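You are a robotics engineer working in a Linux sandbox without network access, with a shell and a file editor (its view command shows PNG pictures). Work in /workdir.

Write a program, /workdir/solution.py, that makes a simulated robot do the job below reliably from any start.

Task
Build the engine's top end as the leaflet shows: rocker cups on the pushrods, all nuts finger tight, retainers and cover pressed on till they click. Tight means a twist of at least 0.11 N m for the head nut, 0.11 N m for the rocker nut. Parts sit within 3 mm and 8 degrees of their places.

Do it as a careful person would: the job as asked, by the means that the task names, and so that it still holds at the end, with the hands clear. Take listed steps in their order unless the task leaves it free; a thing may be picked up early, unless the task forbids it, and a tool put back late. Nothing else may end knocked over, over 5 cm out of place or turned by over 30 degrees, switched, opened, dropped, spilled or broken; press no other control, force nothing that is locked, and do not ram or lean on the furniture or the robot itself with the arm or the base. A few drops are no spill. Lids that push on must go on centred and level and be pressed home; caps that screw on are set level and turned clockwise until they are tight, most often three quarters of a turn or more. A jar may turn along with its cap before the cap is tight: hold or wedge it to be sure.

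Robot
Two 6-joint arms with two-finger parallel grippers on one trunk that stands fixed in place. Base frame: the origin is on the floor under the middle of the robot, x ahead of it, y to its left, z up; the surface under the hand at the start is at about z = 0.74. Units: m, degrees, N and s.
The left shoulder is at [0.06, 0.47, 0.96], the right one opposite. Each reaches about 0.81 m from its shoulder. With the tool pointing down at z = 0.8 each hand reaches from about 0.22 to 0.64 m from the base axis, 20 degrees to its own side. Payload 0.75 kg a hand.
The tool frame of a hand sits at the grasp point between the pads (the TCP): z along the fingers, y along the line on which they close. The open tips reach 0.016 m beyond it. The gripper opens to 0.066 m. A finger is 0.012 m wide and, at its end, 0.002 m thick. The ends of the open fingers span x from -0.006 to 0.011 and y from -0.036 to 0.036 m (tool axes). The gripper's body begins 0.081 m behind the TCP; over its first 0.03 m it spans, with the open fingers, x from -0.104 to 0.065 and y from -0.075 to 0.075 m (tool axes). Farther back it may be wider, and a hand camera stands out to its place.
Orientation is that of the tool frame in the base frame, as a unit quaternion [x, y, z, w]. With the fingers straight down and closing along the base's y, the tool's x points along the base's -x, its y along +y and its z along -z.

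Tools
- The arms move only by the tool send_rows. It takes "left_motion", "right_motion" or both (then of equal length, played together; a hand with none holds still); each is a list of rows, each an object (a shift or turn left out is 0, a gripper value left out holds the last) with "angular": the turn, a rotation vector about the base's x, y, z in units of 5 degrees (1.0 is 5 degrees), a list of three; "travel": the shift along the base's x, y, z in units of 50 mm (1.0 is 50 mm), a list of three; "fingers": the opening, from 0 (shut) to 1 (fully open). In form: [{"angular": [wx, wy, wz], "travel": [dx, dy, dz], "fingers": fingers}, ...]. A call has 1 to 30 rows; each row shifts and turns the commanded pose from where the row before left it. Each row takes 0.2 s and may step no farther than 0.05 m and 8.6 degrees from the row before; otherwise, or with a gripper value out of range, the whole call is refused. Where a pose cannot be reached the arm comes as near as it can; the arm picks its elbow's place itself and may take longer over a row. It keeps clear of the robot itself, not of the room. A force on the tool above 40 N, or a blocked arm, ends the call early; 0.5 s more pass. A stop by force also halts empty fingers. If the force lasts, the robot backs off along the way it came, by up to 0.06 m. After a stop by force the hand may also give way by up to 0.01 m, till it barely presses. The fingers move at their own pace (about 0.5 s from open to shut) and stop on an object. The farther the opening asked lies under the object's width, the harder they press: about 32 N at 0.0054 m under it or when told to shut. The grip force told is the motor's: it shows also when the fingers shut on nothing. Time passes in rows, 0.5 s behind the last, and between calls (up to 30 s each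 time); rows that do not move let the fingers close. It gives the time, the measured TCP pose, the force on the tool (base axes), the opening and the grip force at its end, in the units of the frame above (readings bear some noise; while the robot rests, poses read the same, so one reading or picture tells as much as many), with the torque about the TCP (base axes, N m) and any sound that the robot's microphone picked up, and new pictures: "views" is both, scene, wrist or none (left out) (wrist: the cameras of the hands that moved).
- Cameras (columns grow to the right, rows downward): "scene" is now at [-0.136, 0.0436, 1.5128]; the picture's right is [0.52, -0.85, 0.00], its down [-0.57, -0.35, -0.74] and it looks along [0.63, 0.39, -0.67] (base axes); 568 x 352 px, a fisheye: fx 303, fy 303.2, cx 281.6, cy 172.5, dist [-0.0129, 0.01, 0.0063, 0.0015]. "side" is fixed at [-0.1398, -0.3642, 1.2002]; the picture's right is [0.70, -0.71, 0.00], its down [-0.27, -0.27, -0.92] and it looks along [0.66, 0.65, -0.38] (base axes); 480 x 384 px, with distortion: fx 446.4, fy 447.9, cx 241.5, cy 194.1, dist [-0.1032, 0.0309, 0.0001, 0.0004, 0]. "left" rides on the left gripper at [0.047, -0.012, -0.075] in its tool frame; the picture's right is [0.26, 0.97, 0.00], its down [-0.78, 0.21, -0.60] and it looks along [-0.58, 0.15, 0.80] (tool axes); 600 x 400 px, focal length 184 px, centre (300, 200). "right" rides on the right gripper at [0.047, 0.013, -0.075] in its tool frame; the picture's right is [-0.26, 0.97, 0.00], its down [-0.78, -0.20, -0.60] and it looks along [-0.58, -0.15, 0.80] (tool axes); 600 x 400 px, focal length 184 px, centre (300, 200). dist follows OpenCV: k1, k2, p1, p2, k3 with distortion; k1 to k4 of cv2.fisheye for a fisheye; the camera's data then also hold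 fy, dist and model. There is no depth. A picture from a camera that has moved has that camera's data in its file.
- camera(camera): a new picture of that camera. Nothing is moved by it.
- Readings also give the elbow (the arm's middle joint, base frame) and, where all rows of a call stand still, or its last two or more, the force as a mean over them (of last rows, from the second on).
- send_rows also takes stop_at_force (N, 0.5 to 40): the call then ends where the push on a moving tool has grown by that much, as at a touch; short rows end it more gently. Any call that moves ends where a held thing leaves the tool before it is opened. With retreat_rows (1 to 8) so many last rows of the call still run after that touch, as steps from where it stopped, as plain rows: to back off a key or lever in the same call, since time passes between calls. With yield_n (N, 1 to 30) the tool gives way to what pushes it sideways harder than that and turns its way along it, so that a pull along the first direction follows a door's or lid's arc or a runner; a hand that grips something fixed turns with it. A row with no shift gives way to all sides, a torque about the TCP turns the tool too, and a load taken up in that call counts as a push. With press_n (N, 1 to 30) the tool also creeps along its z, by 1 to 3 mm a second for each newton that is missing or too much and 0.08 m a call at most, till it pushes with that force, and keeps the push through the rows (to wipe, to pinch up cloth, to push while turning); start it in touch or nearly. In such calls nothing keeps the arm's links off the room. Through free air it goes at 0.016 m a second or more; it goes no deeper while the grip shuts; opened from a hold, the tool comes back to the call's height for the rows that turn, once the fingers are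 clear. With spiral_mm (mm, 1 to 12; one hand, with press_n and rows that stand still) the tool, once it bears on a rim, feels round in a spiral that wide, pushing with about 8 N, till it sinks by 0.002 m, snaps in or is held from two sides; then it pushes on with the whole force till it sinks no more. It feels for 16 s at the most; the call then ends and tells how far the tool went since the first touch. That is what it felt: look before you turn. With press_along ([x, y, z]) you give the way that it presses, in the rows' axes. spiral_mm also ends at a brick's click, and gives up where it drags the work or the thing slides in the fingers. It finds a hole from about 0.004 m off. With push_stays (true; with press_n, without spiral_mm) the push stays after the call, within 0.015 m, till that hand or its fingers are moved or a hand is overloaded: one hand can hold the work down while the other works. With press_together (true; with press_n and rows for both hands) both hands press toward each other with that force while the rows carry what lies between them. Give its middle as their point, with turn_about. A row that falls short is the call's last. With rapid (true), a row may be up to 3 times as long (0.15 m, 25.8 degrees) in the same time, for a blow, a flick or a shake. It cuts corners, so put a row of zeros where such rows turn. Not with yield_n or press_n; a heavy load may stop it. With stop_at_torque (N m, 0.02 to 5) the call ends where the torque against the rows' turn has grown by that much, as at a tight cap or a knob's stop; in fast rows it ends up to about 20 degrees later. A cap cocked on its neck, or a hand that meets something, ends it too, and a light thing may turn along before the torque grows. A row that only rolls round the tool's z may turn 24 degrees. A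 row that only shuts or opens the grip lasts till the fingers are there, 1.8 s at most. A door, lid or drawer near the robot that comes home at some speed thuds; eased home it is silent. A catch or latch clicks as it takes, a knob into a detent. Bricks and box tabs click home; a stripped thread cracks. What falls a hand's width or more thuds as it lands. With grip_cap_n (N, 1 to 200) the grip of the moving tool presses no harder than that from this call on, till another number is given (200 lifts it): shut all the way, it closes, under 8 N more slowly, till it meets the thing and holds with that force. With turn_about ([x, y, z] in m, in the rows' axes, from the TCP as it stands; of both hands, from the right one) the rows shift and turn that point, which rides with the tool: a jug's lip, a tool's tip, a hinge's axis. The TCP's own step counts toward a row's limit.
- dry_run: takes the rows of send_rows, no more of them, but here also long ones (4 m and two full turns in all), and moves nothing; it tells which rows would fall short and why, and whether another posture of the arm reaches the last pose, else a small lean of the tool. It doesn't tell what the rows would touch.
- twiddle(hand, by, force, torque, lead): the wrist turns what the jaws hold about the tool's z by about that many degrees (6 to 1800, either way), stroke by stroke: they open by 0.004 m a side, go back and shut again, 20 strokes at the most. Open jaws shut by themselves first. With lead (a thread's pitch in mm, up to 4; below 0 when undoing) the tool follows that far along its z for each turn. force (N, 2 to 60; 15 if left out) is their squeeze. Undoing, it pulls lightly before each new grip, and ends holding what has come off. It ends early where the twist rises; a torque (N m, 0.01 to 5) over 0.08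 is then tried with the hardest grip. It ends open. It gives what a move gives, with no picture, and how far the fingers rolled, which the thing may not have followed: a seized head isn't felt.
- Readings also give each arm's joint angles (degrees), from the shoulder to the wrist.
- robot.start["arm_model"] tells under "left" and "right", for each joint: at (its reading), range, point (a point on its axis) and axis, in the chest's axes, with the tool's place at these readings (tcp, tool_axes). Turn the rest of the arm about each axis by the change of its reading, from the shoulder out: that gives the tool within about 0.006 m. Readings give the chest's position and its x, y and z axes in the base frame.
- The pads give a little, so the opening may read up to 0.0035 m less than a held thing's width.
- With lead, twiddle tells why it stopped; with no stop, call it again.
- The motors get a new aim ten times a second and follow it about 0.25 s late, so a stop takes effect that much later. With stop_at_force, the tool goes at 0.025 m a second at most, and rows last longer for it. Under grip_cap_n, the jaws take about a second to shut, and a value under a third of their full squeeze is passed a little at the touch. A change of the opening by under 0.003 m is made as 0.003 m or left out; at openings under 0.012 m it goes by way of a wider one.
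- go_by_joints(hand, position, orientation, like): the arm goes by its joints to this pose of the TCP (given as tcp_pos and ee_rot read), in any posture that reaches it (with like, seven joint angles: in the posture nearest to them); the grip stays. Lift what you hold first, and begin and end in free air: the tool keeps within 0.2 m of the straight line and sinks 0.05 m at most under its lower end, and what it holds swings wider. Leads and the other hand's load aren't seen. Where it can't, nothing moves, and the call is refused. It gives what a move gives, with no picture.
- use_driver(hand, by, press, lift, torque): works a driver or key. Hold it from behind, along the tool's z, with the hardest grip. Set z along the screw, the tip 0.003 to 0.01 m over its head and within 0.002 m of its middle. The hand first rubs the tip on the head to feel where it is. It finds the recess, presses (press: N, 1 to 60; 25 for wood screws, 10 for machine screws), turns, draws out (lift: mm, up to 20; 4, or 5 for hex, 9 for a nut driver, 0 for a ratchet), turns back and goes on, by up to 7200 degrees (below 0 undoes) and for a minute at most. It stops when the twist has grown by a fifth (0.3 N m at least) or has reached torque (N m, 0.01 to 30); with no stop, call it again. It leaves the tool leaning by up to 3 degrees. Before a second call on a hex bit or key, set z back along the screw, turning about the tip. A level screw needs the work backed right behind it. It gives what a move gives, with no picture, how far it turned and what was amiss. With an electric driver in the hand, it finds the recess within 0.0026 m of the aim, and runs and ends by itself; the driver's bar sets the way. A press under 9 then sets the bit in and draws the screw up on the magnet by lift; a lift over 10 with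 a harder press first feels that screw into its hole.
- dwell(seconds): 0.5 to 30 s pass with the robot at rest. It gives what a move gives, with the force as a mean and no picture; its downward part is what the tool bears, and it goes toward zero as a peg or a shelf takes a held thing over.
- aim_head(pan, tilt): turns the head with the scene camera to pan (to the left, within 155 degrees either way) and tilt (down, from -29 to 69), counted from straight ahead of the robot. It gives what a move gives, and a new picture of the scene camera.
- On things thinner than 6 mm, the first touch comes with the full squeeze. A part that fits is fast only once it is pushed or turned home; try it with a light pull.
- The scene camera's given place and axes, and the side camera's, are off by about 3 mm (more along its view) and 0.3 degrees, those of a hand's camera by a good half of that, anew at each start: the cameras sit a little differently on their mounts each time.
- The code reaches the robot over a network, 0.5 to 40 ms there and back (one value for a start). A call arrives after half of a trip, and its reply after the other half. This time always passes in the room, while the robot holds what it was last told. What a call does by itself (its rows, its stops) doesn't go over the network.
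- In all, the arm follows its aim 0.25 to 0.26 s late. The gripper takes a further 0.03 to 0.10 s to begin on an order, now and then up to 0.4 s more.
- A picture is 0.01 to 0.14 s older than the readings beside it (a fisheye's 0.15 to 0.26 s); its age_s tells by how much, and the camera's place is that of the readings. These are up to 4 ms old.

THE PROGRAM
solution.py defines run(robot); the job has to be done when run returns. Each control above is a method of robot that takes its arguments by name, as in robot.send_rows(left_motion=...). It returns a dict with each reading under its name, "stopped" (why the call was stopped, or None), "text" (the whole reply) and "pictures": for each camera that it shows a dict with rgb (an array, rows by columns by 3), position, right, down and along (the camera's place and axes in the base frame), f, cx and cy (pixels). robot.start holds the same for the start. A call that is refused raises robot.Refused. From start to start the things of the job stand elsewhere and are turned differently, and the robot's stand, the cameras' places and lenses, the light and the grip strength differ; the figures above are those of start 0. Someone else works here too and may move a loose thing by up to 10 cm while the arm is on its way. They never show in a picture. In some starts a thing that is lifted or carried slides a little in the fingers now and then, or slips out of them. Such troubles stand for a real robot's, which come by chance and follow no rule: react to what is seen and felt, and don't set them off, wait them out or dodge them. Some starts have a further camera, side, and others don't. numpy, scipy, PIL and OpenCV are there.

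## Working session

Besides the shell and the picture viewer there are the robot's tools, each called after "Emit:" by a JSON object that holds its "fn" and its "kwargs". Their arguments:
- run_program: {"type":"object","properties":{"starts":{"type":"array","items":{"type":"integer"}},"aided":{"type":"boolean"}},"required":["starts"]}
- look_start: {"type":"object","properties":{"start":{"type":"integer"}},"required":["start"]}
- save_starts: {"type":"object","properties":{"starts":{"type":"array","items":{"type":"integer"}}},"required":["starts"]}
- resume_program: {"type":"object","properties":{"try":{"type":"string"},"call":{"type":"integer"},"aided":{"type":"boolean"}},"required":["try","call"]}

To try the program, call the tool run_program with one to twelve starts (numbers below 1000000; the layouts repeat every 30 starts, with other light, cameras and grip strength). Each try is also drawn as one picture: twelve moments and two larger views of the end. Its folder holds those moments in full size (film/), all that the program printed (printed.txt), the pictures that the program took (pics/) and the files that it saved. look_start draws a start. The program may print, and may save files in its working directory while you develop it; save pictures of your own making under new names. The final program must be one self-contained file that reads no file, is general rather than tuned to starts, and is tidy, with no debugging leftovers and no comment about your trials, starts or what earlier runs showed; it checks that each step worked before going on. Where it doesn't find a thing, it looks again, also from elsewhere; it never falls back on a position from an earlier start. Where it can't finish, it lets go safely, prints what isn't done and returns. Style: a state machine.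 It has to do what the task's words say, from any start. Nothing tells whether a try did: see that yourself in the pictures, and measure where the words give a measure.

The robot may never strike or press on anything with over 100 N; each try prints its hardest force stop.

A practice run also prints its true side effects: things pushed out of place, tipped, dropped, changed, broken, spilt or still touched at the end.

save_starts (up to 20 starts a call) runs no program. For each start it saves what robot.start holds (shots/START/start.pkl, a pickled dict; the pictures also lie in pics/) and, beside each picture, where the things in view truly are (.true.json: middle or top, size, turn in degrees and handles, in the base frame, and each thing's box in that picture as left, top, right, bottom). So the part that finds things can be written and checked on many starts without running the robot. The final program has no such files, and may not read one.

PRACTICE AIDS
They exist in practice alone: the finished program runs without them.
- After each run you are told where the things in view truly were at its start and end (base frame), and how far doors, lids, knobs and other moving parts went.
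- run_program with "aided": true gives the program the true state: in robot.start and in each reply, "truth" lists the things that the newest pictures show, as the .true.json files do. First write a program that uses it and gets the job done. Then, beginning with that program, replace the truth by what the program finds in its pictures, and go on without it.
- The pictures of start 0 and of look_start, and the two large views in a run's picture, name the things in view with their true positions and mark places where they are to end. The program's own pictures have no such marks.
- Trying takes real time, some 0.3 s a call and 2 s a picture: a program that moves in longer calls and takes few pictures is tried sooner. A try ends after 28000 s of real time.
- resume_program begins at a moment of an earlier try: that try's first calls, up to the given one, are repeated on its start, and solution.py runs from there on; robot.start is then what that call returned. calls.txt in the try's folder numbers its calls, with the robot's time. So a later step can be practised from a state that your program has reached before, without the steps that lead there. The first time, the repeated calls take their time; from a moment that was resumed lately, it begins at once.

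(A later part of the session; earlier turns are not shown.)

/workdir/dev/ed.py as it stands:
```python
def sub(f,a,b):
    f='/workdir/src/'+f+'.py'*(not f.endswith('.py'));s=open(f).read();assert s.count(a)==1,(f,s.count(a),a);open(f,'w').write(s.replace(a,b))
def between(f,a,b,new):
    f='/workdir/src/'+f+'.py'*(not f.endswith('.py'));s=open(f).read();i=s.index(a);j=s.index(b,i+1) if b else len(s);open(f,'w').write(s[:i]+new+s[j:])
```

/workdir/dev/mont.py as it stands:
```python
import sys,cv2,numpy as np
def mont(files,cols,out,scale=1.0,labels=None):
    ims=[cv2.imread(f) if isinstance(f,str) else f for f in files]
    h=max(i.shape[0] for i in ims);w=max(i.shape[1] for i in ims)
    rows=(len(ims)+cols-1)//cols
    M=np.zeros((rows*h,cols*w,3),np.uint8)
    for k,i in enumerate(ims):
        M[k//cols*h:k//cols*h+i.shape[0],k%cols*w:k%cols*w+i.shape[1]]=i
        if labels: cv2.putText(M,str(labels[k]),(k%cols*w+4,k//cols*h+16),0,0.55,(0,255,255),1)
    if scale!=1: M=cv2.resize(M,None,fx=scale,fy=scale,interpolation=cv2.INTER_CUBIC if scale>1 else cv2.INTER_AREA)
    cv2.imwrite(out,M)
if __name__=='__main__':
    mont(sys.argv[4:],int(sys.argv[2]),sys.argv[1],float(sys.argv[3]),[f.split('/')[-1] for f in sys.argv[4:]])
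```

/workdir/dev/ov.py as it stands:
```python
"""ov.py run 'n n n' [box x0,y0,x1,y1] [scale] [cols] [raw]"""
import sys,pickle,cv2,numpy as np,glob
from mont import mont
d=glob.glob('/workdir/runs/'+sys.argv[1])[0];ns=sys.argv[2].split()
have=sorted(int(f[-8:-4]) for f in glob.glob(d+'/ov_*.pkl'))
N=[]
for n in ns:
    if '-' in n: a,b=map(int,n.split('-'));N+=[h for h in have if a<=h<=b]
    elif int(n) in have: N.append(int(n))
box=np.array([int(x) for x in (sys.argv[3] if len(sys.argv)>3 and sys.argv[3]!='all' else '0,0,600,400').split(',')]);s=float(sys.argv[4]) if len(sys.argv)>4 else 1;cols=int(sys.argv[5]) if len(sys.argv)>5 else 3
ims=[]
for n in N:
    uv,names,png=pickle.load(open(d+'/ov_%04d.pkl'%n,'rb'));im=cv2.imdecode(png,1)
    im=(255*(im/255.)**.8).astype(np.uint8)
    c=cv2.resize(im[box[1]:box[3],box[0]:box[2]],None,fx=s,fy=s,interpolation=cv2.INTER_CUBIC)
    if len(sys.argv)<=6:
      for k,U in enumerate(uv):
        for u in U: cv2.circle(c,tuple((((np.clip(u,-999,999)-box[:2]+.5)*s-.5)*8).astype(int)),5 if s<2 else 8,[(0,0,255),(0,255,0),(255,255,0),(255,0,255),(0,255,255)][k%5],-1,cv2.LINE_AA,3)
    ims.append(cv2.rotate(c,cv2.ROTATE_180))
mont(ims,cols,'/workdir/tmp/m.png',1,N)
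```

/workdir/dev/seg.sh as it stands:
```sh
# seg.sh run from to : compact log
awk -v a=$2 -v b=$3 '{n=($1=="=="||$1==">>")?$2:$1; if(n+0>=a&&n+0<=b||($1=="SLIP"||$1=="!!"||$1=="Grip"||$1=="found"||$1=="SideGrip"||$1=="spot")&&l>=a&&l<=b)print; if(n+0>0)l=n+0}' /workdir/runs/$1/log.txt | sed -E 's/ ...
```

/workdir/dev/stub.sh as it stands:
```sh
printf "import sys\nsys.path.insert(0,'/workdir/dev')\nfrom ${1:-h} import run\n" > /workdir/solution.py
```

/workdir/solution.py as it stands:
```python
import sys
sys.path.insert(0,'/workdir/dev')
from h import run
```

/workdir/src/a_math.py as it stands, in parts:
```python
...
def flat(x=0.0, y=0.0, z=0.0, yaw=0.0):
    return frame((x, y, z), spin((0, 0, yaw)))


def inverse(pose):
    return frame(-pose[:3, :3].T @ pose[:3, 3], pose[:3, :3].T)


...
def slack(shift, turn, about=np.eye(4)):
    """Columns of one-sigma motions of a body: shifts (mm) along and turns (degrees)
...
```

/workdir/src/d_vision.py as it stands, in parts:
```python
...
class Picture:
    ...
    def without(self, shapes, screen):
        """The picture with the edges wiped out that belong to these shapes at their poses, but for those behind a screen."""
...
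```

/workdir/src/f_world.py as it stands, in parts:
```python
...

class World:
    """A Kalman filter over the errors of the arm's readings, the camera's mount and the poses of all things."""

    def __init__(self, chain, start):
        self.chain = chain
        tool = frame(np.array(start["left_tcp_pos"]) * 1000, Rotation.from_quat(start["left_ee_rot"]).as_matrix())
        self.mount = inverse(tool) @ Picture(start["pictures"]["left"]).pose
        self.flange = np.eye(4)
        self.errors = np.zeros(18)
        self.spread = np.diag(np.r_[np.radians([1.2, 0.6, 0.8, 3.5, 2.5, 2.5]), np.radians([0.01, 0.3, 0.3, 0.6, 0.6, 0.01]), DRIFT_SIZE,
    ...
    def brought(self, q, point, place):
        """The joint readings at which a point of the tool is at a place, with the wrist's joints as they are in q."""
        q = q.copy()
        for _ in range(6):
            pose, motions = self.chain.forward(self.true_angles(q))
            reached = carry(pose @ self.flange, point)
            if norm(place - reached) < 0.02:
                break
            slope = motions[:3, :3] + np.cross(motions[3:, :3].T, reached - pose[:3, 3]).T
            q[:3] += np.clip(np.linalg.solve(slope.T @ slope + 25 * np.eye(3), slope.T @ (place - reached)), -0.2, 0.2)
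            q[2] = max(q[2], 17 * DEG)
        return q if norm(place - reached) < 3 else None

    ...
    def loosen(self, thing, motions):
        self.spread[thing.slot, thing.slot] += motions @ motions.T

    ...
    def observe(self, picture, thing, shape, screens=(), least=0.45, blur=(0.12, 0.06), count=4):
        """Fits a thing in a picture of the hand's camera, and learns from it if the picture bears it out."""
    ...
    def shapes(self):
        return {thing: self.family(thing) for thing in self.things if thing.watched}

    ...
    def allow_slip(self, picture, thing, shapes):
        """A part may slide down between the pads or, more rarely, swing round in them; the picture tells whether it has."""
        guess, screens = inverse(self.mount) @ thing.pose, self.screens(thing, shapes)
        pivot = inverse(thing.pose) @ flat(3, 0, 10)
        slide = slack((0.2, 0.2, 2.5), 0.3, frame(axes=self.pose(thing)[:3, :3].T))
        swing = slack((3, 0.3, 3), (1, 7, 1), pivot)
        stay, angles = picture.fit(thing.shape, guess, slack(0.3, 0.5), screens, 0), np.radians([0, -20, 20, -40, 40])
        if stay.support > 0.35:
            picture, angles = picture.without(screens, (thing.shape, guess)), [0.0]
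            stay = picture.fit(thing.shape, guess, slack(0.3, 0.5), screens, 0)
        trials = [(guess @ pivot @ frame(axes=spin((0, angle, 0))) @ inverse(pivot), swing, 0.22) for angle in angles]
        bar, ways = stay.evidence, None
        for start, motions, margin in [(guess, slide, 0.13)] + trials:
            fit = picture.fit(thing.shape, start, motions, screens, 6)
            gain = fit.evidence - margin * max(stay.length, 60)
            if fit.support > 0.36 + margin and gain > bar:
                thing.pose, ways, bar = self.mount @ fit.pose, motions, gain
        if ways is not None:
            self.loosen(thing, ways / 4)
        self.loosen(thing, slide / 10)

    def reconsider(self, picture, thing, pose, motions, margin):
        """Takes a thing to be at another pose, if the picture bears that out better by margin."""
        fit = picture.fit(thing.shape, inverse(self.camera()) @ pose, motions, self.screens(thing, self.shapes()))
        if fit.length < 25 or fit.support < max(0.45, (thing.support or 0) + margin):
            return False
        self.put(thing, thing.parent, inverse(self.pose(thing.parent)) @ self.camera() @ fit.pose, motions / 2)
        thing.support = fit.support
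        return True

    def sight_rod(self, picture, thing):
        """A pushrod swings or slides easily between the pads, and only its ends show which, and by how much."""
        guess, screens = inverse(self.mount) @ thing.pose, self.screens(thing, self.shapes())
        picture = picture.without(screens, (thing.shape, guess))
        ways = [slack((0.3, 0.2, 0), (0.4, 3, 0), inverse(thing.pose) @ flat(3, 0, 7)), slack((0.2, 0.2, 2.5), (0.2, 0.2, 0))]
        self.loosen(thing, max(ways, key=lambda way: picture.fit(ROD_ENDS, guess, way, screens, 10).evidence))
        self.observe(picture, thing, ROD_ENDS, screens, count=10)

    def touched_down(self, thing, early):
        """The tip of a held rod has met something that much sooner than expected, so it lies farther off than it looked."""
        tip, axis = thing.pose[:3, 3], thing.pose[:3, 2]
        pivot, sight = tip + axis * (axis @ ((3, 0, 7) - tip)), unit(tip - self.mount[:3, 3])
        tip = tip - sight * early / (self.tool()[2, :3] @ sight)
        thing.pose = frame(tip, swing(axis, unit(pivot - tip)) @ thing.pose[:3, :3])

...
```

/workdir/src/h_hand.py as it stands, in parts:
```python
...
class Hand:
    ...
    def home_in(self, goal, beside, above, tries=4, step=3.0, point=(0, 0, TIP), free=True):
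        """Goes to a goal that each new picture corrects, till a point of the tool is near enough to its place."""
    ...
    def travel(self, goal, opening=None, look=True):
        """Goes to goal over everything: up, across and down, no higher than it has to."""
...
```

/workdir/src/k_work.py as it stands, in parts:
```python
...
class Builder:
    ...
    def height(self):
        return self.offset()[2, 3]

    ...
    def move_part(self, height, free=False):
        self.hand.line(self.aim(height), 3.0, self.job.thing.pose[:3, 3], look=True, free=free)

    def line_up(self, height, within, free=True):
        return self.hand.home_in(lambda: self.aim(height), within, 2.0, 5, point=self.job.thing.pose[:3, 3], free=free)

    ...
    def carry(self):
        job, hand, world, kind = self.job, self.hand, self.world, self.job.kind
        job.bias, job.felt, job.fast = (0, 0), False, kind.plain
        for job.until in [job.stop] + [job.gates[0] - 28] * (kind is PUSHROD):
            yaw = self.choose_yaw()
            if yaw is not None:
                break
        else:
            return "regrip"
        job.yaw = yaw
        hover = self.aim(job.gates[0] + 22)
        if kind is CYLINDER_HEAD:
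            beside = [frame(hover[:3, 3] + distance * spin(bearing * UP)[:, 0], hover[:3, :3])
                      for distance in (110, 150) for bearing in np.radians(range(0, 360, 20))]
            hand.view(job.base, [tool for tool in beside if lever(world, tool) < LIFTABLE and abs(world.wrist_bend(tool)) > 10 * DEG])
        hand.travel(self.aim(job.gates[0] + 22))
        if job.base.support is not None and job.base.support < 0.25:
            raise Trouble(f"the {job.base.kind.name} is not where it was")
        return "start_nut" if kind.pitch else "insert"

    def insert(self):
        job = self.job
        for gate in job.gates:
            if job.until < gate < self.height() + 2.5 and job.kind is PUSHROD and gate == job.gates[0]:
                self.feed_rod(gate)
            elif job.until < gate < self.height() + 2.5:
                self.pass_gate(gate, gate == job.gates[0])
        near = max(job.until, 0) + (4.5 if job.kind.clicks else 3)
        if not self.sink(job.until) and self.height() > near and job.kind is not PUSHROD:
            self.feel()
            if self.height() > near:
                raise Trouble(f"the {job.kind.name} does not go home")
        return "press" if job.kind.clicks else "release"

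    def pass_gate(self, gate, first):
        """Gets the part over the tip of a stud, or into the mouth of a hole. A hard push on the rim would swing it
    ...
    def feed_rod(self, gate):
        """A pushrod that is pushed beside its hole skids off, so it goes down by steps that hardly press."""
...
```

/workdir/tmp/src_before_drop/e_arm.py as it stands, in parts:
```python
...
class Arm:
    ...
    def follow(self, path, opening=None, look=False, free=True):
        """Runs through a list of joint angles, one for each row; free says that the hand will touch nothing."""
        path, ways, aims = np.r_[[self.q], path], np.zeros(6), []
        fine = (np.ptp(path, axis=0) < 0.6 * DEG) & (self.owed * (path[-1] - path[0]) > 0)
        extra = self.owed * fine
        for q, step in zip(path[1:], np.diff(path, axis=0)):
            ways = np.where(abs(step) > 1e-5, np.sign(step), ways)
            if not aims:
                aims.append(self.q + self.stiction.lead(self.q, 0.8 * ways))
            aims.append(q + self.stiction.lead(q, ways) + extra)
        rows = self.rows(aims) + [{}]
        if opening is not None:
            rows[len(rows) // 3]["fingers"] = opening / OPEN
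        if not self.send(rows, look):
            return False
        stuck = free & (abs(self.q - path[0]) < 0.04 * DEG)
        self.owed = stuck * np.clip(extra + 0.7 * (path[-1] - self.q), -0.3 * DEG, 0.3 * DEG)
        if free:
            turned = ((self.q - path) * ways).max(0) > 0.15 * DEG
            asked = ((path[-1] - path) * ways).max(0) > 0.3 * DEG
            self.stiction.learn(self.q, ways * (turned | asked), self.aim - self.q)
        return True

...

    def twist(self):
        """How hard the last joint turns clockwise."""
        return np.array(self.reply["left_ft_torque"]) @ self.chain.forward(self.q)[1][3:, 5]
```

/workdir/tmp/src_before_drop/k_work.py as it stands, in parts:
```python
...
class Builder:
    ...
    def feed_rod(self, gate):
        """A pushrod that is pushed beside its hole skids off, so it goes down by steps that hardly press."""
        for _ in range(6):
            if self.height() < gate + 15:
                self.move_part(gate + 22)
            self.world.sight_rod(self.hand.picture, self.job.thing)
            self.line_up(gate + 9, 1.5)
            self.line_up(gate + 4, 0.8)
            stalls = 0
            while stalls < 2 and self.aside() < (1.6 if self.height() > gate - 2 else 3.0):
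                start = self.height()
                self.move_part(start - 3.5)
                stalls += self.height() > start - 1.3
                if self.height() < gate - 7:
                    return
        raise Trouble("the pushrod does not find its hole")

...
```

```bash
cd /workdir; grep -n '^== .* pushrod\|^!!' runs/056_start108/log.txt | cut -d: -f2- | sed 's/ cpu.*//' | paste -sd'|' | cut -c1-1500; python3 dev/warn.py '056*' | grep -v '^  \(gasket\|cover\)' | cut -c1-110
```

```text
== 354 approach pushrod left 7 tries 0|== 355 grasp pushrod left 7 tries 0|== 358 lift pushrod left 7 tries 0|== 359 carry pushrod left 7 tries 0|== 360 insert pushrod left 7 tries 0|!! insert: the pushrod does not find its hole|== 398 recover pushrod left 7 tries 1|== 400 carry pushrod left 7 tries 1|== 401 insert pushrod left 7 tries 1|!! insert: the pushrod does not find its hole|== 441 recover pushrod left 7 tries 2|== 443 carry pushrod left 7 tries 2|== 444 insert pushrod left 7 tries 2|!! insert: the pushrod does not go on|== 536 recover pushrod left 7 tries 3|== 538 regrip pushrod left 7 tries 3|== 548 approach pushrod left 7 tries 4|== 549 grasp pushrod left 7 tries 4|== 554 lift pushrod left 7 tries 4|== 555 carry pushrod left 7 tries 4|== 557 insert pushrod left 7 tries 4|== 567 release pushrod left 7 tries 4|== 569 check pushrod left 7 tries 4|== 569 next pushrod left 6 tries 4|== 569 approach pushrod left 6 tries 0|== 570 grasp pushrod left 6 tries 0|== 575 lift pushrod left 6 tries 0|== 576 carry pushrod left 6 tries 0|== 577 insert pushrod left 6 tries 0|== 595 release pushrod left 6 tries 0|== 597 check pushrod left 6 tries 0|== 597 next pushrod left 5 tries 0|!! The top end is built.
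held support
  dowel                  n  24 med 0.57 0.47 056/97@30 0.48 056/103@26 0.49 056/102@36
  head                   n  13 med 0.54 0.51 056/106@74 0.52 056/105@76 0.53 056/107@67
  head nut               n  49 med 0.63 0.42 056/107@138 0.44 056/106@205 0.45 056/105@199
  spring                 n  24 med 0.55 0.44 056/107@327 0.46 056/101@320 0.48 056/101@344
  retainer               n  25 med 0.58 0.51 056/100@366 0.51 056/97@360 0.54 056/100@349
  pushrod                n  27 med 0.65 0.52 056/108@441 0.53 056/108@536 0.56 056/84@437
  rocker                 n  24 med 0.54 0.29 056/103@429 0.39 056/105@466 0.47 056/109@472
  rocker nut             n  24 med 0.68 0.50 056/109@540 0.53 056/100@527 0.58 056/102@460
approach support
  dowel                  n  24 med 0.68 0.46 056/107@24 0.50 056/103@33 0.50 056/109@37
  head                   n  13 med 0.71 0.68 056/100@54 0.68 056/107@53 0.70 056/102@55
  head nut               n  57 med 0.70 0.01 056/108@127 0.02 056/84@196 0.06 056/105@137
  spring                 n  24 med 0.72 0.57 056/102@306 0.58 056/103@292 0.61 056/107@293
  retainer               n  26 med 0.84 0.08 056/103@354 0.55 056/107@331 0.69 056/108@309
  pushrod                n  25 med 0.67 0.47 056/109@401 0.48 056/103@374 0.50 056/107@371
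  rocker                 n  24 med 0.69 0.65 056/106@451 0.65 056/107@427 0.67 056/104@468
  rocker nut             n  40 med 0.69 0.53 056/100@530 0.59 056/106@480 0.59 056/107@524
calls
  dowel                  n  24 med 14 23 056/109@11 22 056/104@27 21 056/97@11
  head                   n  12 med 20 35 056/103@59 23 056/106@54 21 056/105@58
  head nut               n  48 med 53 79 056/101@76 63 056/84@131 61 056/106@77
  spring                 n  24 med 19 28 056/104@327 27 056/102@305 24 056/101@322
  retainer               n  24 med 20 40 056/105@349 28 056/103@325 26 056/101@346
  pushrod                n  24 med 25 215 056/108@354 30 056/101@414 30 056/106@404
  rocker                 n  24 med 14 19 056/84@439 18 056/105@437 17 056/84@458
  rocker nut             n  24 med 57 75 056/105@468 67 056/106@464 67 056/97@481
force
  insert cover           n 126 med 2 33 056/108@743 25 056/108@744
{'!! The top end is built.': 12, '!! carry: the head nut has left the fingers': 1, '!! DROP head nut': 1, '!! 
```

```bash
cd /workdir; sh dev/seg.sh 056_start108 355 392 | sed -E 's/ gap [0-9.]+//;s/pushrod:/p/;s/head:/h/' | cut -c1-120; cd dev; python3 ov.py 056_start108 "360 364 365 367" 180,60,420,330 2 4
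```

```text
 355 travel F[-5 4 0] p0.59 
 Grip yaw -48 tilt 12 rake 0 [42. 51. 39. 0. 79. -6.] [507.7 56.3 750.1] [0.2 -0.1 -93.7]
== 355 grasp pushrod left 7 tries 0
 356 line F[1 -1 2] p0.59 
 357 line F[2 -1 1] p0.68 
 358 fingers F[-1 2 4] 
== 358 lift pushrod left 7 tries 0
 359 line F[0 1 -2] p0.70 held [26.2 -0.5 99. ] 14 
== 359 carry pushrod left 7 tries 0
 SLIP [-1.9 -0.1 -6.6] [-0.1 0. 0. ] [-1.8 0. -6.6]
 360 travel F[2 0 1] h0.71 p0.70 held [24.2 -0.5 92.2] 14 OFF [0.9 1.2 103. ] [0.4 -0.2 39.7]
== 360 insert pushrod left 7 tries 0
 361 line F[1 -1 2] h0.71 p0.78 held [24.2 -0.6 92.6] 13 OFF [0.8 0.3 82.1] [0.3 -0. 39.6]
 362 line F[-3 1 4] h0.71 p0.71 held [24.2 -0.5 92.5] 13 OFF [0.9 1. 81.4] [0.3 -0.1 39.6]
 363 line F[-1 0 9] h0.71 p0.76 held [24.3 -0.4 92.9] 13 OFF [0.7 1.9 81. ] [0.6 -0.2 39.7]
 364 line F[0 0 12] h0.71 p0.72 held [24.3 -0.4 92.8] 13 OFF [0.6 2.1 80.9] [0.7 -0.2 39.7]
 365 line F[-1 0 13] h0.72 p0.70 held [24.3 -0.3 92.8] 13 OFF [0.8 3. 80.9] [0.8 -0.3 39.6]
 366 line F[2 0 18] h0.71 p0.64 held [24.3 -0.3 92.8] 13 OFF [0.8 4.1 80.8] [1.1 -0.4 39.6]
 367 line F[-3 1 -1] h0.72 p0.62 held [23.5 0.2 98.9] 12 OFF [-0.5 -2.5 89.1] [-0.5 0.4 39.8]
 368 line F[1 -1 2] h0.71 p0.62 held [22.9 0.6 98.8] 12 OFF [-0.6 -1.2 78.7] [-0.4 0.6 39.8]
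 369 line F[-1 0 -2] h0.70 p0.63 held [22.9 0.7 98.6] 12 OFF [0.3 -0.5 81.7] [-0.1 0.4 39.7]
 370 line F[3 -1 3] h0.71 p0.64 held [22.9 0.7 98.6] 12 OFF [0.1 -1.6 75.7] [-0. 0.3 39.6]
 371 line F[-1 -1 -2] h0.70 p0.64 held [22.9 0.6 98.5] 12 OFF [0.1 -1.5 76.6] [-0. 0.3 39.7]
 372 line F[-4 1 1] h0.71 p0.62 held [23. 0.6 98.5] 12 OFF [0.1 -1.4 75.6] [-0.2 0.4 39.7]
 373 line F[0 0 -3] h0.71 p0.61 held [23. 0.6 98.5] 12 OFF [-0.7 -1. 76.7] [-0.2 0.4 39.7]
 374 line F[-3 1 1] h0.70 p0.63 held [23.1 0.6 98.4] 12 OFF [-0.3 -0.7 75.7] [-0.2 0.4 39.7]
 375 line F[3 -1 3] h0.71 p0.69 held [23. 0.7 98.4] 12 OFF [0.2 0.6 75.7] [0.4 0. 39.6]
 376 line F[-4 1 6] h0.71 p0.69 held [23. 0.7 98.2] 12 OFF [0.5 1.7 75.9] [0.4 0. 39.6]
 377 line F[0 0 -2] h0.73 p0.56 held [22.8 0.8 100. ] 11 OFF [-0. -0.4 93.4] [0.2 0.4 39.7]
 378 line F[1 0 1] h0.70 p0.65 held [22.4 0.9 98.1] 11 OFF [-0.1 -1.1 79.4] [0.1 0.4 39.6]
 379 line F[2 0 -1] h0.70 p0.69 held [22.5 0.9 98.1] 11 OFF [0.6 1. 83.3] [0.7 0.1 39.6]
 380 line F[-2 1 0] h0.70 p0.66 held [22.5 0.9 98.1] 11 OFF [0.5 0.9 77.3] [0.2 0.4 39.6]
 381 line F[5 -1 1] h0.70 p0.62 held [22.5 0.9 98. ] 11 OFF [0.1 -0.3 76.8] [0.1 0.4 39.6]
 382 line F[-1 -1 8] h0.70 p0.67 held [22.5 0.9 97.9] 11 OFF [0.4 0.8 76.2] [0.3 0.2 39.6]
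 383 line F[-1 0 7] h0.70 p0.67 held [22.5 0.9 97.8] 11 OFF [0.4 1.2 76.3] [0.4 0.2 39.5]
 384 line F[0 0 -2] h0.72 p0.53 held [22.2 1.1 100. ] 11 OFF [-1. -1.6 95.1] [0.1 0.6 39.7]
 385 line F[0 -1 1] h0.71 p0.63 held [21.9 1.1 97.8] 11 OFF [-0.4 -0.6 83.1] [-0. 0.8 39.7]
 386 line F[2 0 0] h0.71 p0.66 held [21.9 1.1 97.7] 11 OFF [-0.1 0. 77.5] [0.4 0.5 39.6]
 387 line F[-3 2 4] h0.70 p0.67 held [21.9 1.2 97.6] 11 OFF [0.2 0.9 76.5] [0.5 0.5 39.6]
 388 line F[-2 1 6] h0.71 p0.64 held [21.9 1.2 97.6] 11 OFF [0.3 1.1 76.6] [0.2 0.1 40.1]
 389 line F[-1 0 -3] h0.72 p0.63 held [21.6 1.4 100. ] 10 OFF [-0.3 -0.4 92.7] [0.5 0.4 40.1]
 390 line F[1 0 1] h0.72 p0.59 held [22.3 1.3 99.8] 11 OFF [0.1 -0.2 81.4] [-0. 0.6 40. ]
 391 line F[4 -2 -1] h0.71 p0.60 held [22.6 1.3 99.7] 11 OFF [0.5 0.3 76.6] [0.3 0.2 39.9]
 392 line F[-1 0 2] h0.70 p0.60 held [22.7 1.2 99.7] 11 OFF [0.6 0.6 74.3] [0.2 0.3 39.9]
```

View /workdir/tmp/m.png

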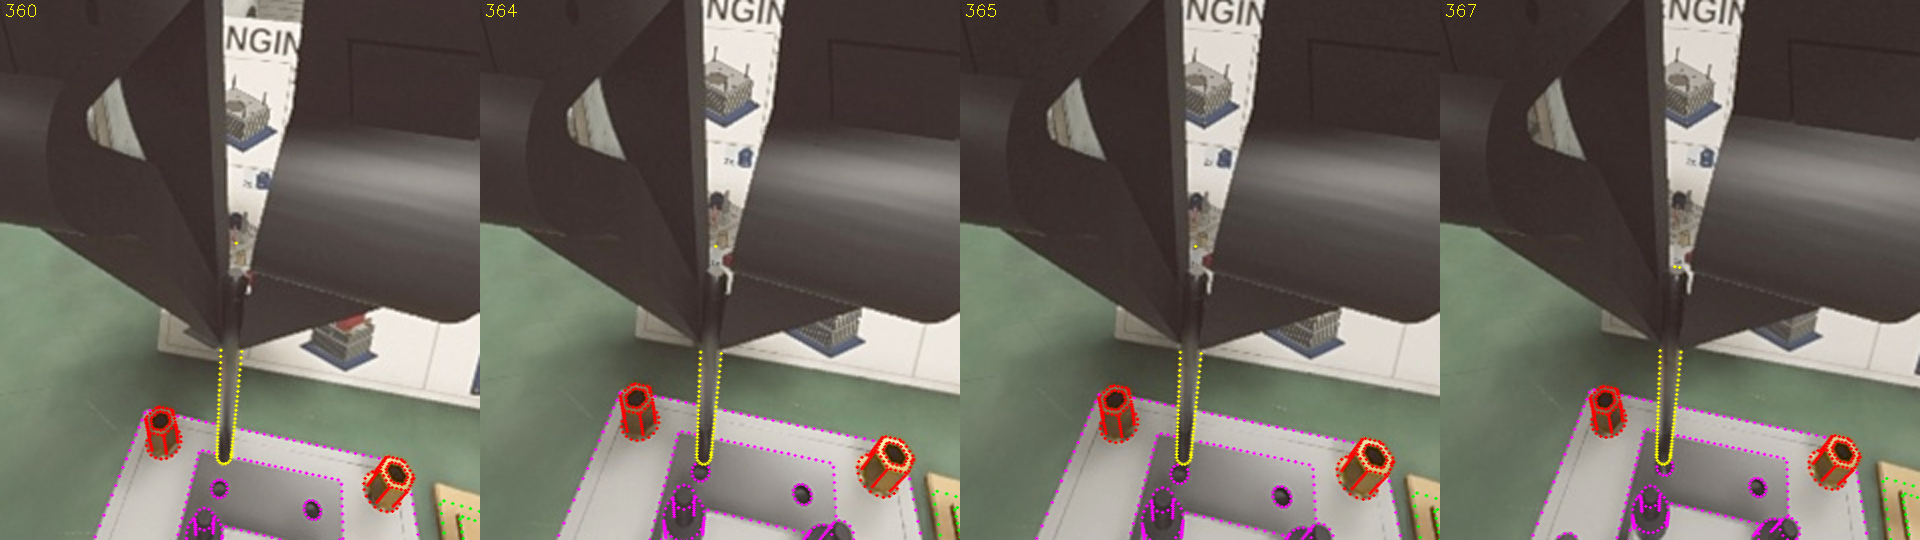

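```bash
cd /workdir; sh dev/seg.sh 056_start108 444 500 | sed -E 's/ gap [0-9.]+//;s/pushrod:/p/;s/head:[0-9.]+ //;s/ line//;s/\] \[[^]]*\]$/]/' | cut -c1-90 | paste -sd'|' | cut -c1-3800; cat dev/rodfeed.py | head -20
```

```text
 444 travel F[1 -1 1] p0.57 held [7.8 2.5 102.9] 3 OFF [0.6 -0.2 92.8]|== 444 insert pushrod left 7 tries 2| 445 F[1 0 13] p0.62 held [5. 3. 102.8] 2 OFF [0.5 2. 91.2]| 446 F[3 0 15] p0.57 held [5. 3. 102.9] 2 OFF [0.9 3.8 90.8]| 447 F[2 0 15] p0.60 held [4.9 3.1 102.9] 2 OFF [0.9 4.1 90.8]| 448 F[3 0 17] p0.51 held [4.9 3.2 103. ] 2 OFF [0.8 4.7 89.4]| 449 F[1 1 13] p0.52 held [4.9 3.2 103. ] 2 OFF [0.8 4.6 89.1]| 450 F[7 -1 20] p0.30 held [4.9 3.2 103. ] 2 OFF [2.1 8.9 86.4]| 451 F[8 -1 20] p0.45 held [4.9 3.2 103.1] 2 OFF [1.2 5.5 81.8]| 452 F[4 0 18] p0.64 held [5. 3.2 103. ] 2 OFF [0.5 2.9 81.5]| 453 F[6 -1 19] p0.61 held [5. 3.2 102.9] 2 OFF [0.5 2.7 81. ]| 454 F[6 0 20] p0.65 held [5. 3.2 102.9] 2 OFF [0.6 2.8 80.6]| 455 F[-2 1 -3] p0.29 held [3.8 3.7 108.4] 2 OFF [-1.3 -5.5 80.1]| 456 F[4 -2 1] p0.52 held [0.6 2.9 108.4] 2 OFF [0.2 -2.8 77. ]| 457 F[-4 1 6] p0.53 held [0.5 2.8 108.4] 2 OFF [-0.5 -3.3 75. ]| 458 F[0 1 -2] p0.46 held [0.2 2.7 108.3] 2 OFF [-1.4 -2. 79.6]| 459 F[-1 1 -2] p0.46 held [0. 2.7 108.2] 2 OFF [-1.1 -1.6 82.5]| 460 F[-2 1 1] p0.50 held [0.1 2.7 108.2] 2 OFF [-0.4 -3.1 75.1]| 461 F[5 -1 1] p0.52 held [0.2 2.7 108.2] 2 OFF [-0.3 -3. 75.6]| 462 F[-4 1 6] p0.50 held [0.3 2.7 108.1] 2 OFF [-0. -1.6 75. ]| 463 F[1 1 -2] p0.51 held [0.4 2.7 108. ] 2 OFF [-0.3 -1.3 75.4]| 464 F[-1 -1 -2] p0.50 held [0.4 2.7 107.9] 2 OFF [-0.6 -1.6 76.3]| 465 F[-2 1 6] p0.53 held [0.5 2.7 107.8] 2 OFF [-0.4 -1. 75.1]| 466 F[5 -2 5] p0.50 held [0.6 2.7 107.8] 2 OFF [-0.2 -0.7 75.4]| 467 F[-2 0 10] p0.39 held [0.6 2.7 107.8] 2 OFF [0.5 2.3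 74.6]| 468 F[0 0 -2] p0.53 held [0.5 2.8 108.4] 2 OFF [-1.4 -3.5 92.8]| 469 F[5 -1 0] p0.36 held [12.2 2.9 108.1] 5 OFF [-0.2 -3.1 79.8]| 470 F[-2 1 0] p0.40 held [12.2 2.9 108.1] 5 OFF [-0.4 -1.9 83.2]| 471 F[-3 2 -2] p0.40 held [12.2 2.9 108.1] 5 OFF [-0.8 -3.1 74.2]| 472 F[1 -1 -1] p0.31 held [12.2 2.9 108.1] 5 OFF [-0.1 -1. 82.4]| 473 F[4 -1 1] p0.36 held [12.2 2.9 108.1] 5 OFF [-0.6 -2.4 77.4]| SLIP [2.8 -0.1 1.1] [-0.4 -8.8 0. ]| 474 F[-4 1 -1] p0.65 held [-2.1 3.7 109.8] 4 OFF [2.6 12.9 70.7]| 475 F[-2 1 -2] p0.46 held [-2.2 3.5 109.8] 4 OFF [-0.4 -1.7 73.6]| 476 F[1 -1 -1] p0.48 held [-2.6 3.6 109.7] 5 OFF [0.1 -0.3 77.1]| 477 F[-3 1 0] p0.53 held [-2.7 3.6 109.6] 5 OFF [-0.3 0.4 71.3]| 478 F[7 -2 0] p0.55 held [-2.8 3.6 109.6] 5 OFF [-0.3 -0. 67.1]| 479 F[-3 1 0] p0.52 held [-2.8 3.5 109.6] 5 OFF [-0.1 0.4 62.2]| 480 F[3 -1 10] p0.46 held [-2.7 3.5 109.5] 5 OFF [-0.1 0.2 53.6]| 481 F[8 -2 19] p0.52 held [-2.7 3.5 109.5] 5 OFF [1.9 8.4 51. ]| 482 F[8 -2 17] p0.53 held [-2.7 3.5 109.5] 5 OFF [1.7 8.4 50.8]| 483 F[6 -1 17] p0.53 held [-2.7 3.6 109.5] 5 OFF [0.9 5.2 50.8]| 484 F[8 -1 18] p0.59 held [-2.8 3.6 109.5] 5 OFF [1.1 6. 50.3]| 485 F[6 0 17] p0.59 held [-2.9 3.6 109.6] 5 OFF [0.9 6.3 50.3]| 486 F[-1 1 10] p0.56 held [-2.9 3.6 109.6] 5 OFF [0.7 5.3 50.2]| 487 F[7 -1 17] p0.59 held [-3. 3.6 109.6] 5 OFF [0.9 6.3 49.8]| 488 F[0 0 6] p0.58 held [-3. 3.7 109.7] 5 OFF [0.3 3.9 50.1]| 489 F[7 0 17] p0.67 held [-3.1 3.7 109.8] 5 OFF [0.3 4.6 49.6]| 490 F[6 -1 17] p0.56 held [-3.1 3.7 109.8] 5 OFF [0.4 5.1 49.5]| 491 F[7 -2 17] p0.58 held [-3.2 3.7 109.8] 5 OFF [0.6 5.9 49. ]| 492 F[8 -1 18] p0.58 held [-3.3 3.7 109.8] 5 OFF [0.6 6.3 49.1]| 493 F[7 -1 19] p0.57 held [-3.3 3.7 109.8] 5 OFF [0.7 6.9 49.1]| 494 F[1 0 6] p0.60 held [-3.3 3.8 109.8] 5 OFF [0. 4.5 49.3]|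 495 F[7 -1 18] p0.54 held [-3.4 3.8 109.8] 5 OFF [0.2 5.3 48.9]| 496 F[8 0 18] p0.55 held [-3.4 3.8 109.8] 5 OFF [0.3 5.5 48.9]| 497 F[8 -2 17] p0.52 held [-3.4 3.8 109.8] 5 OFF [0.3 6. 48.8]| 498 F[9 -2 17] p0.55 held [-3.5 3.8 109.8] 5 OFF [0.2 6.3 48.8]| 499 F[2 0 11] p0.63 held [-3.5 3.8 109.8] 5 OFF [-0.2 5. 48.9]| 500 F[1 1 5] p0.58 held [-3.5 3.8 109.8] 5 OFF [-0.4 4.2 49.1]
import glob,re,sys
for f in sorted(sum([glob.glob('/workdir/runs/%s/log.txt'%p) for p in sys.argv[2:]],[])):
    st=None;seq=[]
    for l in open(f):
        m=re.match(r'== (\d+) (\w+) (.*?) left',l)
        if m:
            if st=='insert' and len(seq)>=int(sys.argv[1]): print(f.split('/')[-2],n,' '.join(seq)[:420])
            st=m.group(2) if m.group(3)=='pushrod' else None;n=m.group(1);seq=[];continue
        m=re.search(r'OFF \[(.*?)\]',l)
        if st and m: x,y,z=[float(v) for v in m.group(1).split()];seq.append('%.1f/%.1f'%(z-73.2,(x*x+y*y)**.5) if z>55 else '%.0f'%z)
        elif st and 'SLIP' in l: seq.append('S')
```

```bash
cd /workdir/dev; python3 rodfeed.py 1 '051*' '056*' | awk '{s="";for(i=3;i<=NF;i++) if($i !~ /\//) s=s" "$i; printf "%s |",s}' | cut -c1-2200; echo; grep -h ' travel ' ../runs/05[16]*/log.txt | sed -E 's/.*F\[ *(-?[0-9]+) +(-?[0-9]+) +(-?[0-9]+)\].*/\3/' | sort -n | uniq -c | paste -sd' ' | tr -s ' '
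```

```text
 46 42 43 39 35 24 12 0 | 44 41 36 32 19 7 1 | 54 42 38 34 21 9 0 | 46 43 39 35 23 13 1 | 55 42 41 42 41 42 42 38 34 21 9 0 | 45 43 42 42 42 42 39 35 23 11 0 | 43 38 34 22 9 1 | 44 40 36 33 21 8 1 | 46 43 40 37 33 21 9 0 | 43 42 39 34 21 8 -1 | 44 41 37 33 20 8 1 | 47 43 43 39 37 33 21 8 2 2 | 46 43 39 36 24 12 1 | 46 43 39 35 23 11 0 | 45 40 36 35 22 9 0 | 44 43 42 38 33 22 9 -0 | 43 38 34 22 9 0 | 47 44 43 42 39 36 34 23 11 1 | 45 42 42 43 40 35 S 27 14 5 5 | 44 39 35 23 11 1 | 44 40 37 33 21 9 0 | 44 40 36 24 11 1 | 54 42 38 33 22 8 1 | 45 43 43 42 42 42 42 38 34 21 10 -0 | 47 43 39 35 23 12 1 | 47 43 40 36 24 12 2 2 | 45 42 38 35 23 11 2 2 | 43 39 36 24 S 9 S 1 | 48 42 39 35 23 11 1 | 47 43 43 38 35 21 10 0 | 45 41 36 34 22 10 0 | 45 43 37 32 19 7 1 | 47 44 43 43 39 35 24 12 0 | 44 43 42 39 35 23 11 1 | 48 43 38 34 22 11 1 | 45 42 42 38 34 21 8 0 | | S S S | S 54 51 51 51 50 50 50 50 50 50 50 49 49 49 49 49 49 49 49 49 49 49 49 49 48 49 48 45 45 44 44 44 44 44 44 44 44 44 44 44 44 4 | 53 44 | 46 43 40 36 24 12 2 | 44 40 35 23 10 0 | 54 43 38 35 22 10 1 | 43 42 43 42 43 43 38 35 22 9 1 | 43 39 35 23 11 -0 | 46 41 38 33 21 9 1 | 43 39 35 23 10 0 |

 1 -12 8 -11 19 -10 8 -9 6 -8 2 -7 2 -4 7 -3 53 -2 175 -1 331 0 366 1 198 2 3 3
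```

```bash
cd /workdir; cat > /tmp/e.py <<'EOF'
from ed import *
sub('e_arm','''        stuck = free & (abs''','''        free = free and not self.is_pressing()
        stuck = free & (abs''')
sub('e_arm','''    def twist(self):''','''    def is_pressing(self):
        return self.reply["left_ft_force"][2] > 6

    def twist(self):''')
sub('h_hand','''                return True
        return False

    def drawn_in''','''                return
            if free and miss[2] > above and self.arm.is_pressing():
                return

    def drawn_in''')
sub('f_world','''            if fit.support > 0.36 + margin and gain > bar:
''','''            if fit.support > 0.36 + margin and gain > bar and not (motions is slide and has_risen(thing, guess, fit.pose)):
''')
sub('f_world','''class World:
''','''def has_risen(thing, before, after):
    """A pushrod that swings in the fingers looks as if it had slid up between them, which it does not do."""
    return thing.kind is PUSHROD and (inverse(before) @ after)[2, 3] > 2.0


class World:
''')
between('f_world','    def sight_rod','    def touched_down','''    def sight_rod(self, picture, thing, may_slide):
        """A pushrod swings or slides easily between the pads, and only its ends show which, and by how much."""
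        guess, screens = inverse(self.mount) @ thing.pose, self.screens(thing, self.shapes())
        picture = picture.without(screens, (thing.shape, guess))
        ways = [slack((0.3, 0.2, 0), (0.4, 3, 0), inverse(thing.pose) @ flat(3, 0, 7)), slack((0.2, 0.2, 2.5), (0.2, 0.2, 0))]
        swung, slid = (picture.fit(ROD_ENDS, guess, way, screens, 10) for way in ways)
        self.loosen(thing, ways[bool(may_slide and slid.evidence > swung.evidence and not has_risen(thing, guess, slid.pose))])
        self.observe(picture, thing, ROD_ENDS, screens, count=10)

''')
sub('k_work','''        for gate in job.gates:
            if job.until < gate < self.height() + 2.5 and job.kind is PUSHROD and gate == job.gates[0]:
                self.feed_rod(gate)
            elif job.until < gate < self.height() + 2.5:
                self.pass_gate(gate, gate == job.gates[0])
''','''        for gate in job.gates:
            if job.kind is PUSHROD and self.height() > job.gates[0] - 2.5:
                self.feed_rod(gate)
                break
            if job.until < gate < self.height() + 2.5:
                self.pass_gate(gate, gate == job.gates[0])
''')
sub('k_work','''        for _ in range(6):
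            if self.height() < gate + 15:
                self.move_part(gate + 22)
            self.world.sight_rod(self.hand.picture, self.job.thing)
''','''        stalls = 0
        for _ in range(6):
            if self.height() < gate + 15:
                self.move_part(gate + 22)
            self.world.sight_rod(self.hand.picture, self.job.thing, may_slide=stalls < 2)
''')
sub('k_work','''        return self.hand.home_in(lambda: self.aim(height)''','''        self.hand.home_in(lambda: self.aim(height)''')
sub('k_work','''        hand.travel(self.aim(job.gates[0] + 22))
''','''        hand.travel(self.aim(job.gates[0] + 22))
''')
EOF
cd dev; PYTHONPATH=. python3 /tmp/e.py; grep -n 'home_in(\|line_up(' ../src/* | grep -v 'def ' | cut -c1-170; sh stub.sh x24; ls ../runs/056_start108/ck_03[56]*
```

```text
../src/k_work.py:106:        self.hand.home_in(lambda: self.aim(height), within, 2.0, 5, point=self.job.thing.pose[:3, 3], free=free)
../src/k_work.py:157:        hand.home_in(lambda: tool, 4.0, 1.2, 3, 4.0, free=False)
../src/k_work.py:245:        hand.home_in(lambda: grip.tool(world.pose(thing), grip.depth + 5), 2.2, 3.0, 3, 8.0)
../src/k_work.py:249:        hand.home_in(lambda: grip.tool(world.pose(thing)), 1.6, 1.3, 3, 4.0, free=False)
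../src/k_work.py:371:                self.line_up(gate + 3, within, first)
../src/k_work.py:391:            self.line_up(gate + 9, 1.5)
../src/k_work.py:392:            self.line_up(gate + 4, 0.8)
../src/k_work.py:409:            self.line_up(job.gates[0] + 2.2, 0.6)
../src/k_work.py:427:                self.hand.home_in(self.over_nut, 1.0, 1.5, 3, free=False)
../runs/056_start108/ck_0354_871.50.pkl
../runs/056_start108/ck_0359_885.30.pkl
../runs/056_start108/ck_0360_891.50.pkl
```

```bash
cd /workdir; cat solution.py; cat dev/stub.sh; ls; ls runs 2>/dev/null | tail -5; wc -l src/*
```

```text
import sys
sys.path.insert(0,'/workdir/dev')
from x24 import run
printf "import sys\nsys.path.insert(0,'/workdir/dev')\nfrom ${1:-h} import run\n" > /workdir/solution.py
dev
pics
runs
shots
solution.py
src
start0
tmp
056_start107
056_start108
056_start109
056_start84
056_start97
   105 src/a_math.py
   147 src/b_shape.py
   242 src/c_parts.py
   228 src/d_vision.py
   204 src/e_arm.py
   287 src/f_world.py
   125 src/g_find.py
   187 src/h_hand.py
   134 src/i_survey.py
   153 src/j_plan.py
   571 src/k_work.py
  2383 total
```

Emit:
{"fn": "resume_program", "kwargs": {"try": "056_start108", "call": 359, "aided": true}}

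```text
start 108: the program ran to its end; ended at 921 s after 16 calls; force stops 0; side effects: none; picture: runs/057_start108/film.png
truly, at the start (base frame, m): locating dowel middle [0.514, 0.177, 0.76], turned -94.0 degrees; locating dowel middle [0.511, 0.127, 0.76], turned -94.0 degrees; copper head gasket middle [0.354, 0.516, 0.755], turned -96.0 degrees; cylinder head middle [0.522, 0.561, 0.784], turned -83.0 degrees; valve spring middle [0.454, 0.18, 0.761], turned -94.0 degrees; engine pushrod middle [0.507, 0.057, 0.805], turned -94.0 degrees; rocker arm middle [0.419, 0.072, 0.757], turned -94.0 degrees; valve spring middle [0.451, 0.131, 0.761], turned -94.0 degrees; engine pushrod middle [0.503, 0.002, 0.805], turned -94.0 degrees; rocker arm middle [0.416, 0.028, 0.757], turned -94.0 degrees; head nut middle [0.335, 0.188, 0.761], turned -94.0 degrees; head nut middle [0.331, 0.13, 0.761], turned -94.0 degrees; head nut middle [0.327, 0.072, 0.761], turned -94.0 degrees; head nut middle [0.324, 0.014, 0.761], turned -94.0 degrees; spring retainer middle [0.394, 0.184, 0.754], turned -94.0 degrees; rocker nut middle [0.442, -0.016, 0.757], turned -94.0 degrees
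truly, at the end (base frame, m): locating dowel middle [0.445, 0.394, 0.824], turned -90.0 degrees; locating dowel middle [0.445, 0.286, 0.824], turned -51.0 degrees; copper head gasket middle [0.455, 0.339, 0.823], turned -90.0 degrees; cylinder head middle [0.451, 0.34, 0.868], turned -89.0 degrees; valve spring middle [0.432, 0.361, 0.871], turned -110.0 degrees; engine pushrod middle [0.482, 0.36, 0.841], turned -50.0 degrees; rocker arm middle [0.419, 0.073, 0.757], turned -94.0 degrees; valve spring middle [0.432, 0.318, 0.871], turned -70.0 degrees; engine pushrod middle [0.503, 0.002, 0.805], turned -94.0 degrees; rocker arm middle [0.416, 0.028, 0.757], turned -94.0 degrees; head nut middle [0.412, 0.394, 0.865], turned -90.0 degrees; head nut middle [0.498, 0.286, 0.865], turned -32.0 degrees; head nut middle [0.412, 0.286, 0.865], turned -107.0 degrees; head nut middle [0.498, 0.394, 0.865], turned -88.0 degrees; spring retainer middle [0.431, 0.361, 0.886], turned -10.0 degrees; rocker nut middle [0.442, -0.016, 0.757], turned -94.0 degrees
resumed /workdir/runs/056_start108/ck_0359_885.30.pkl
done True calls 16 tries 0
```

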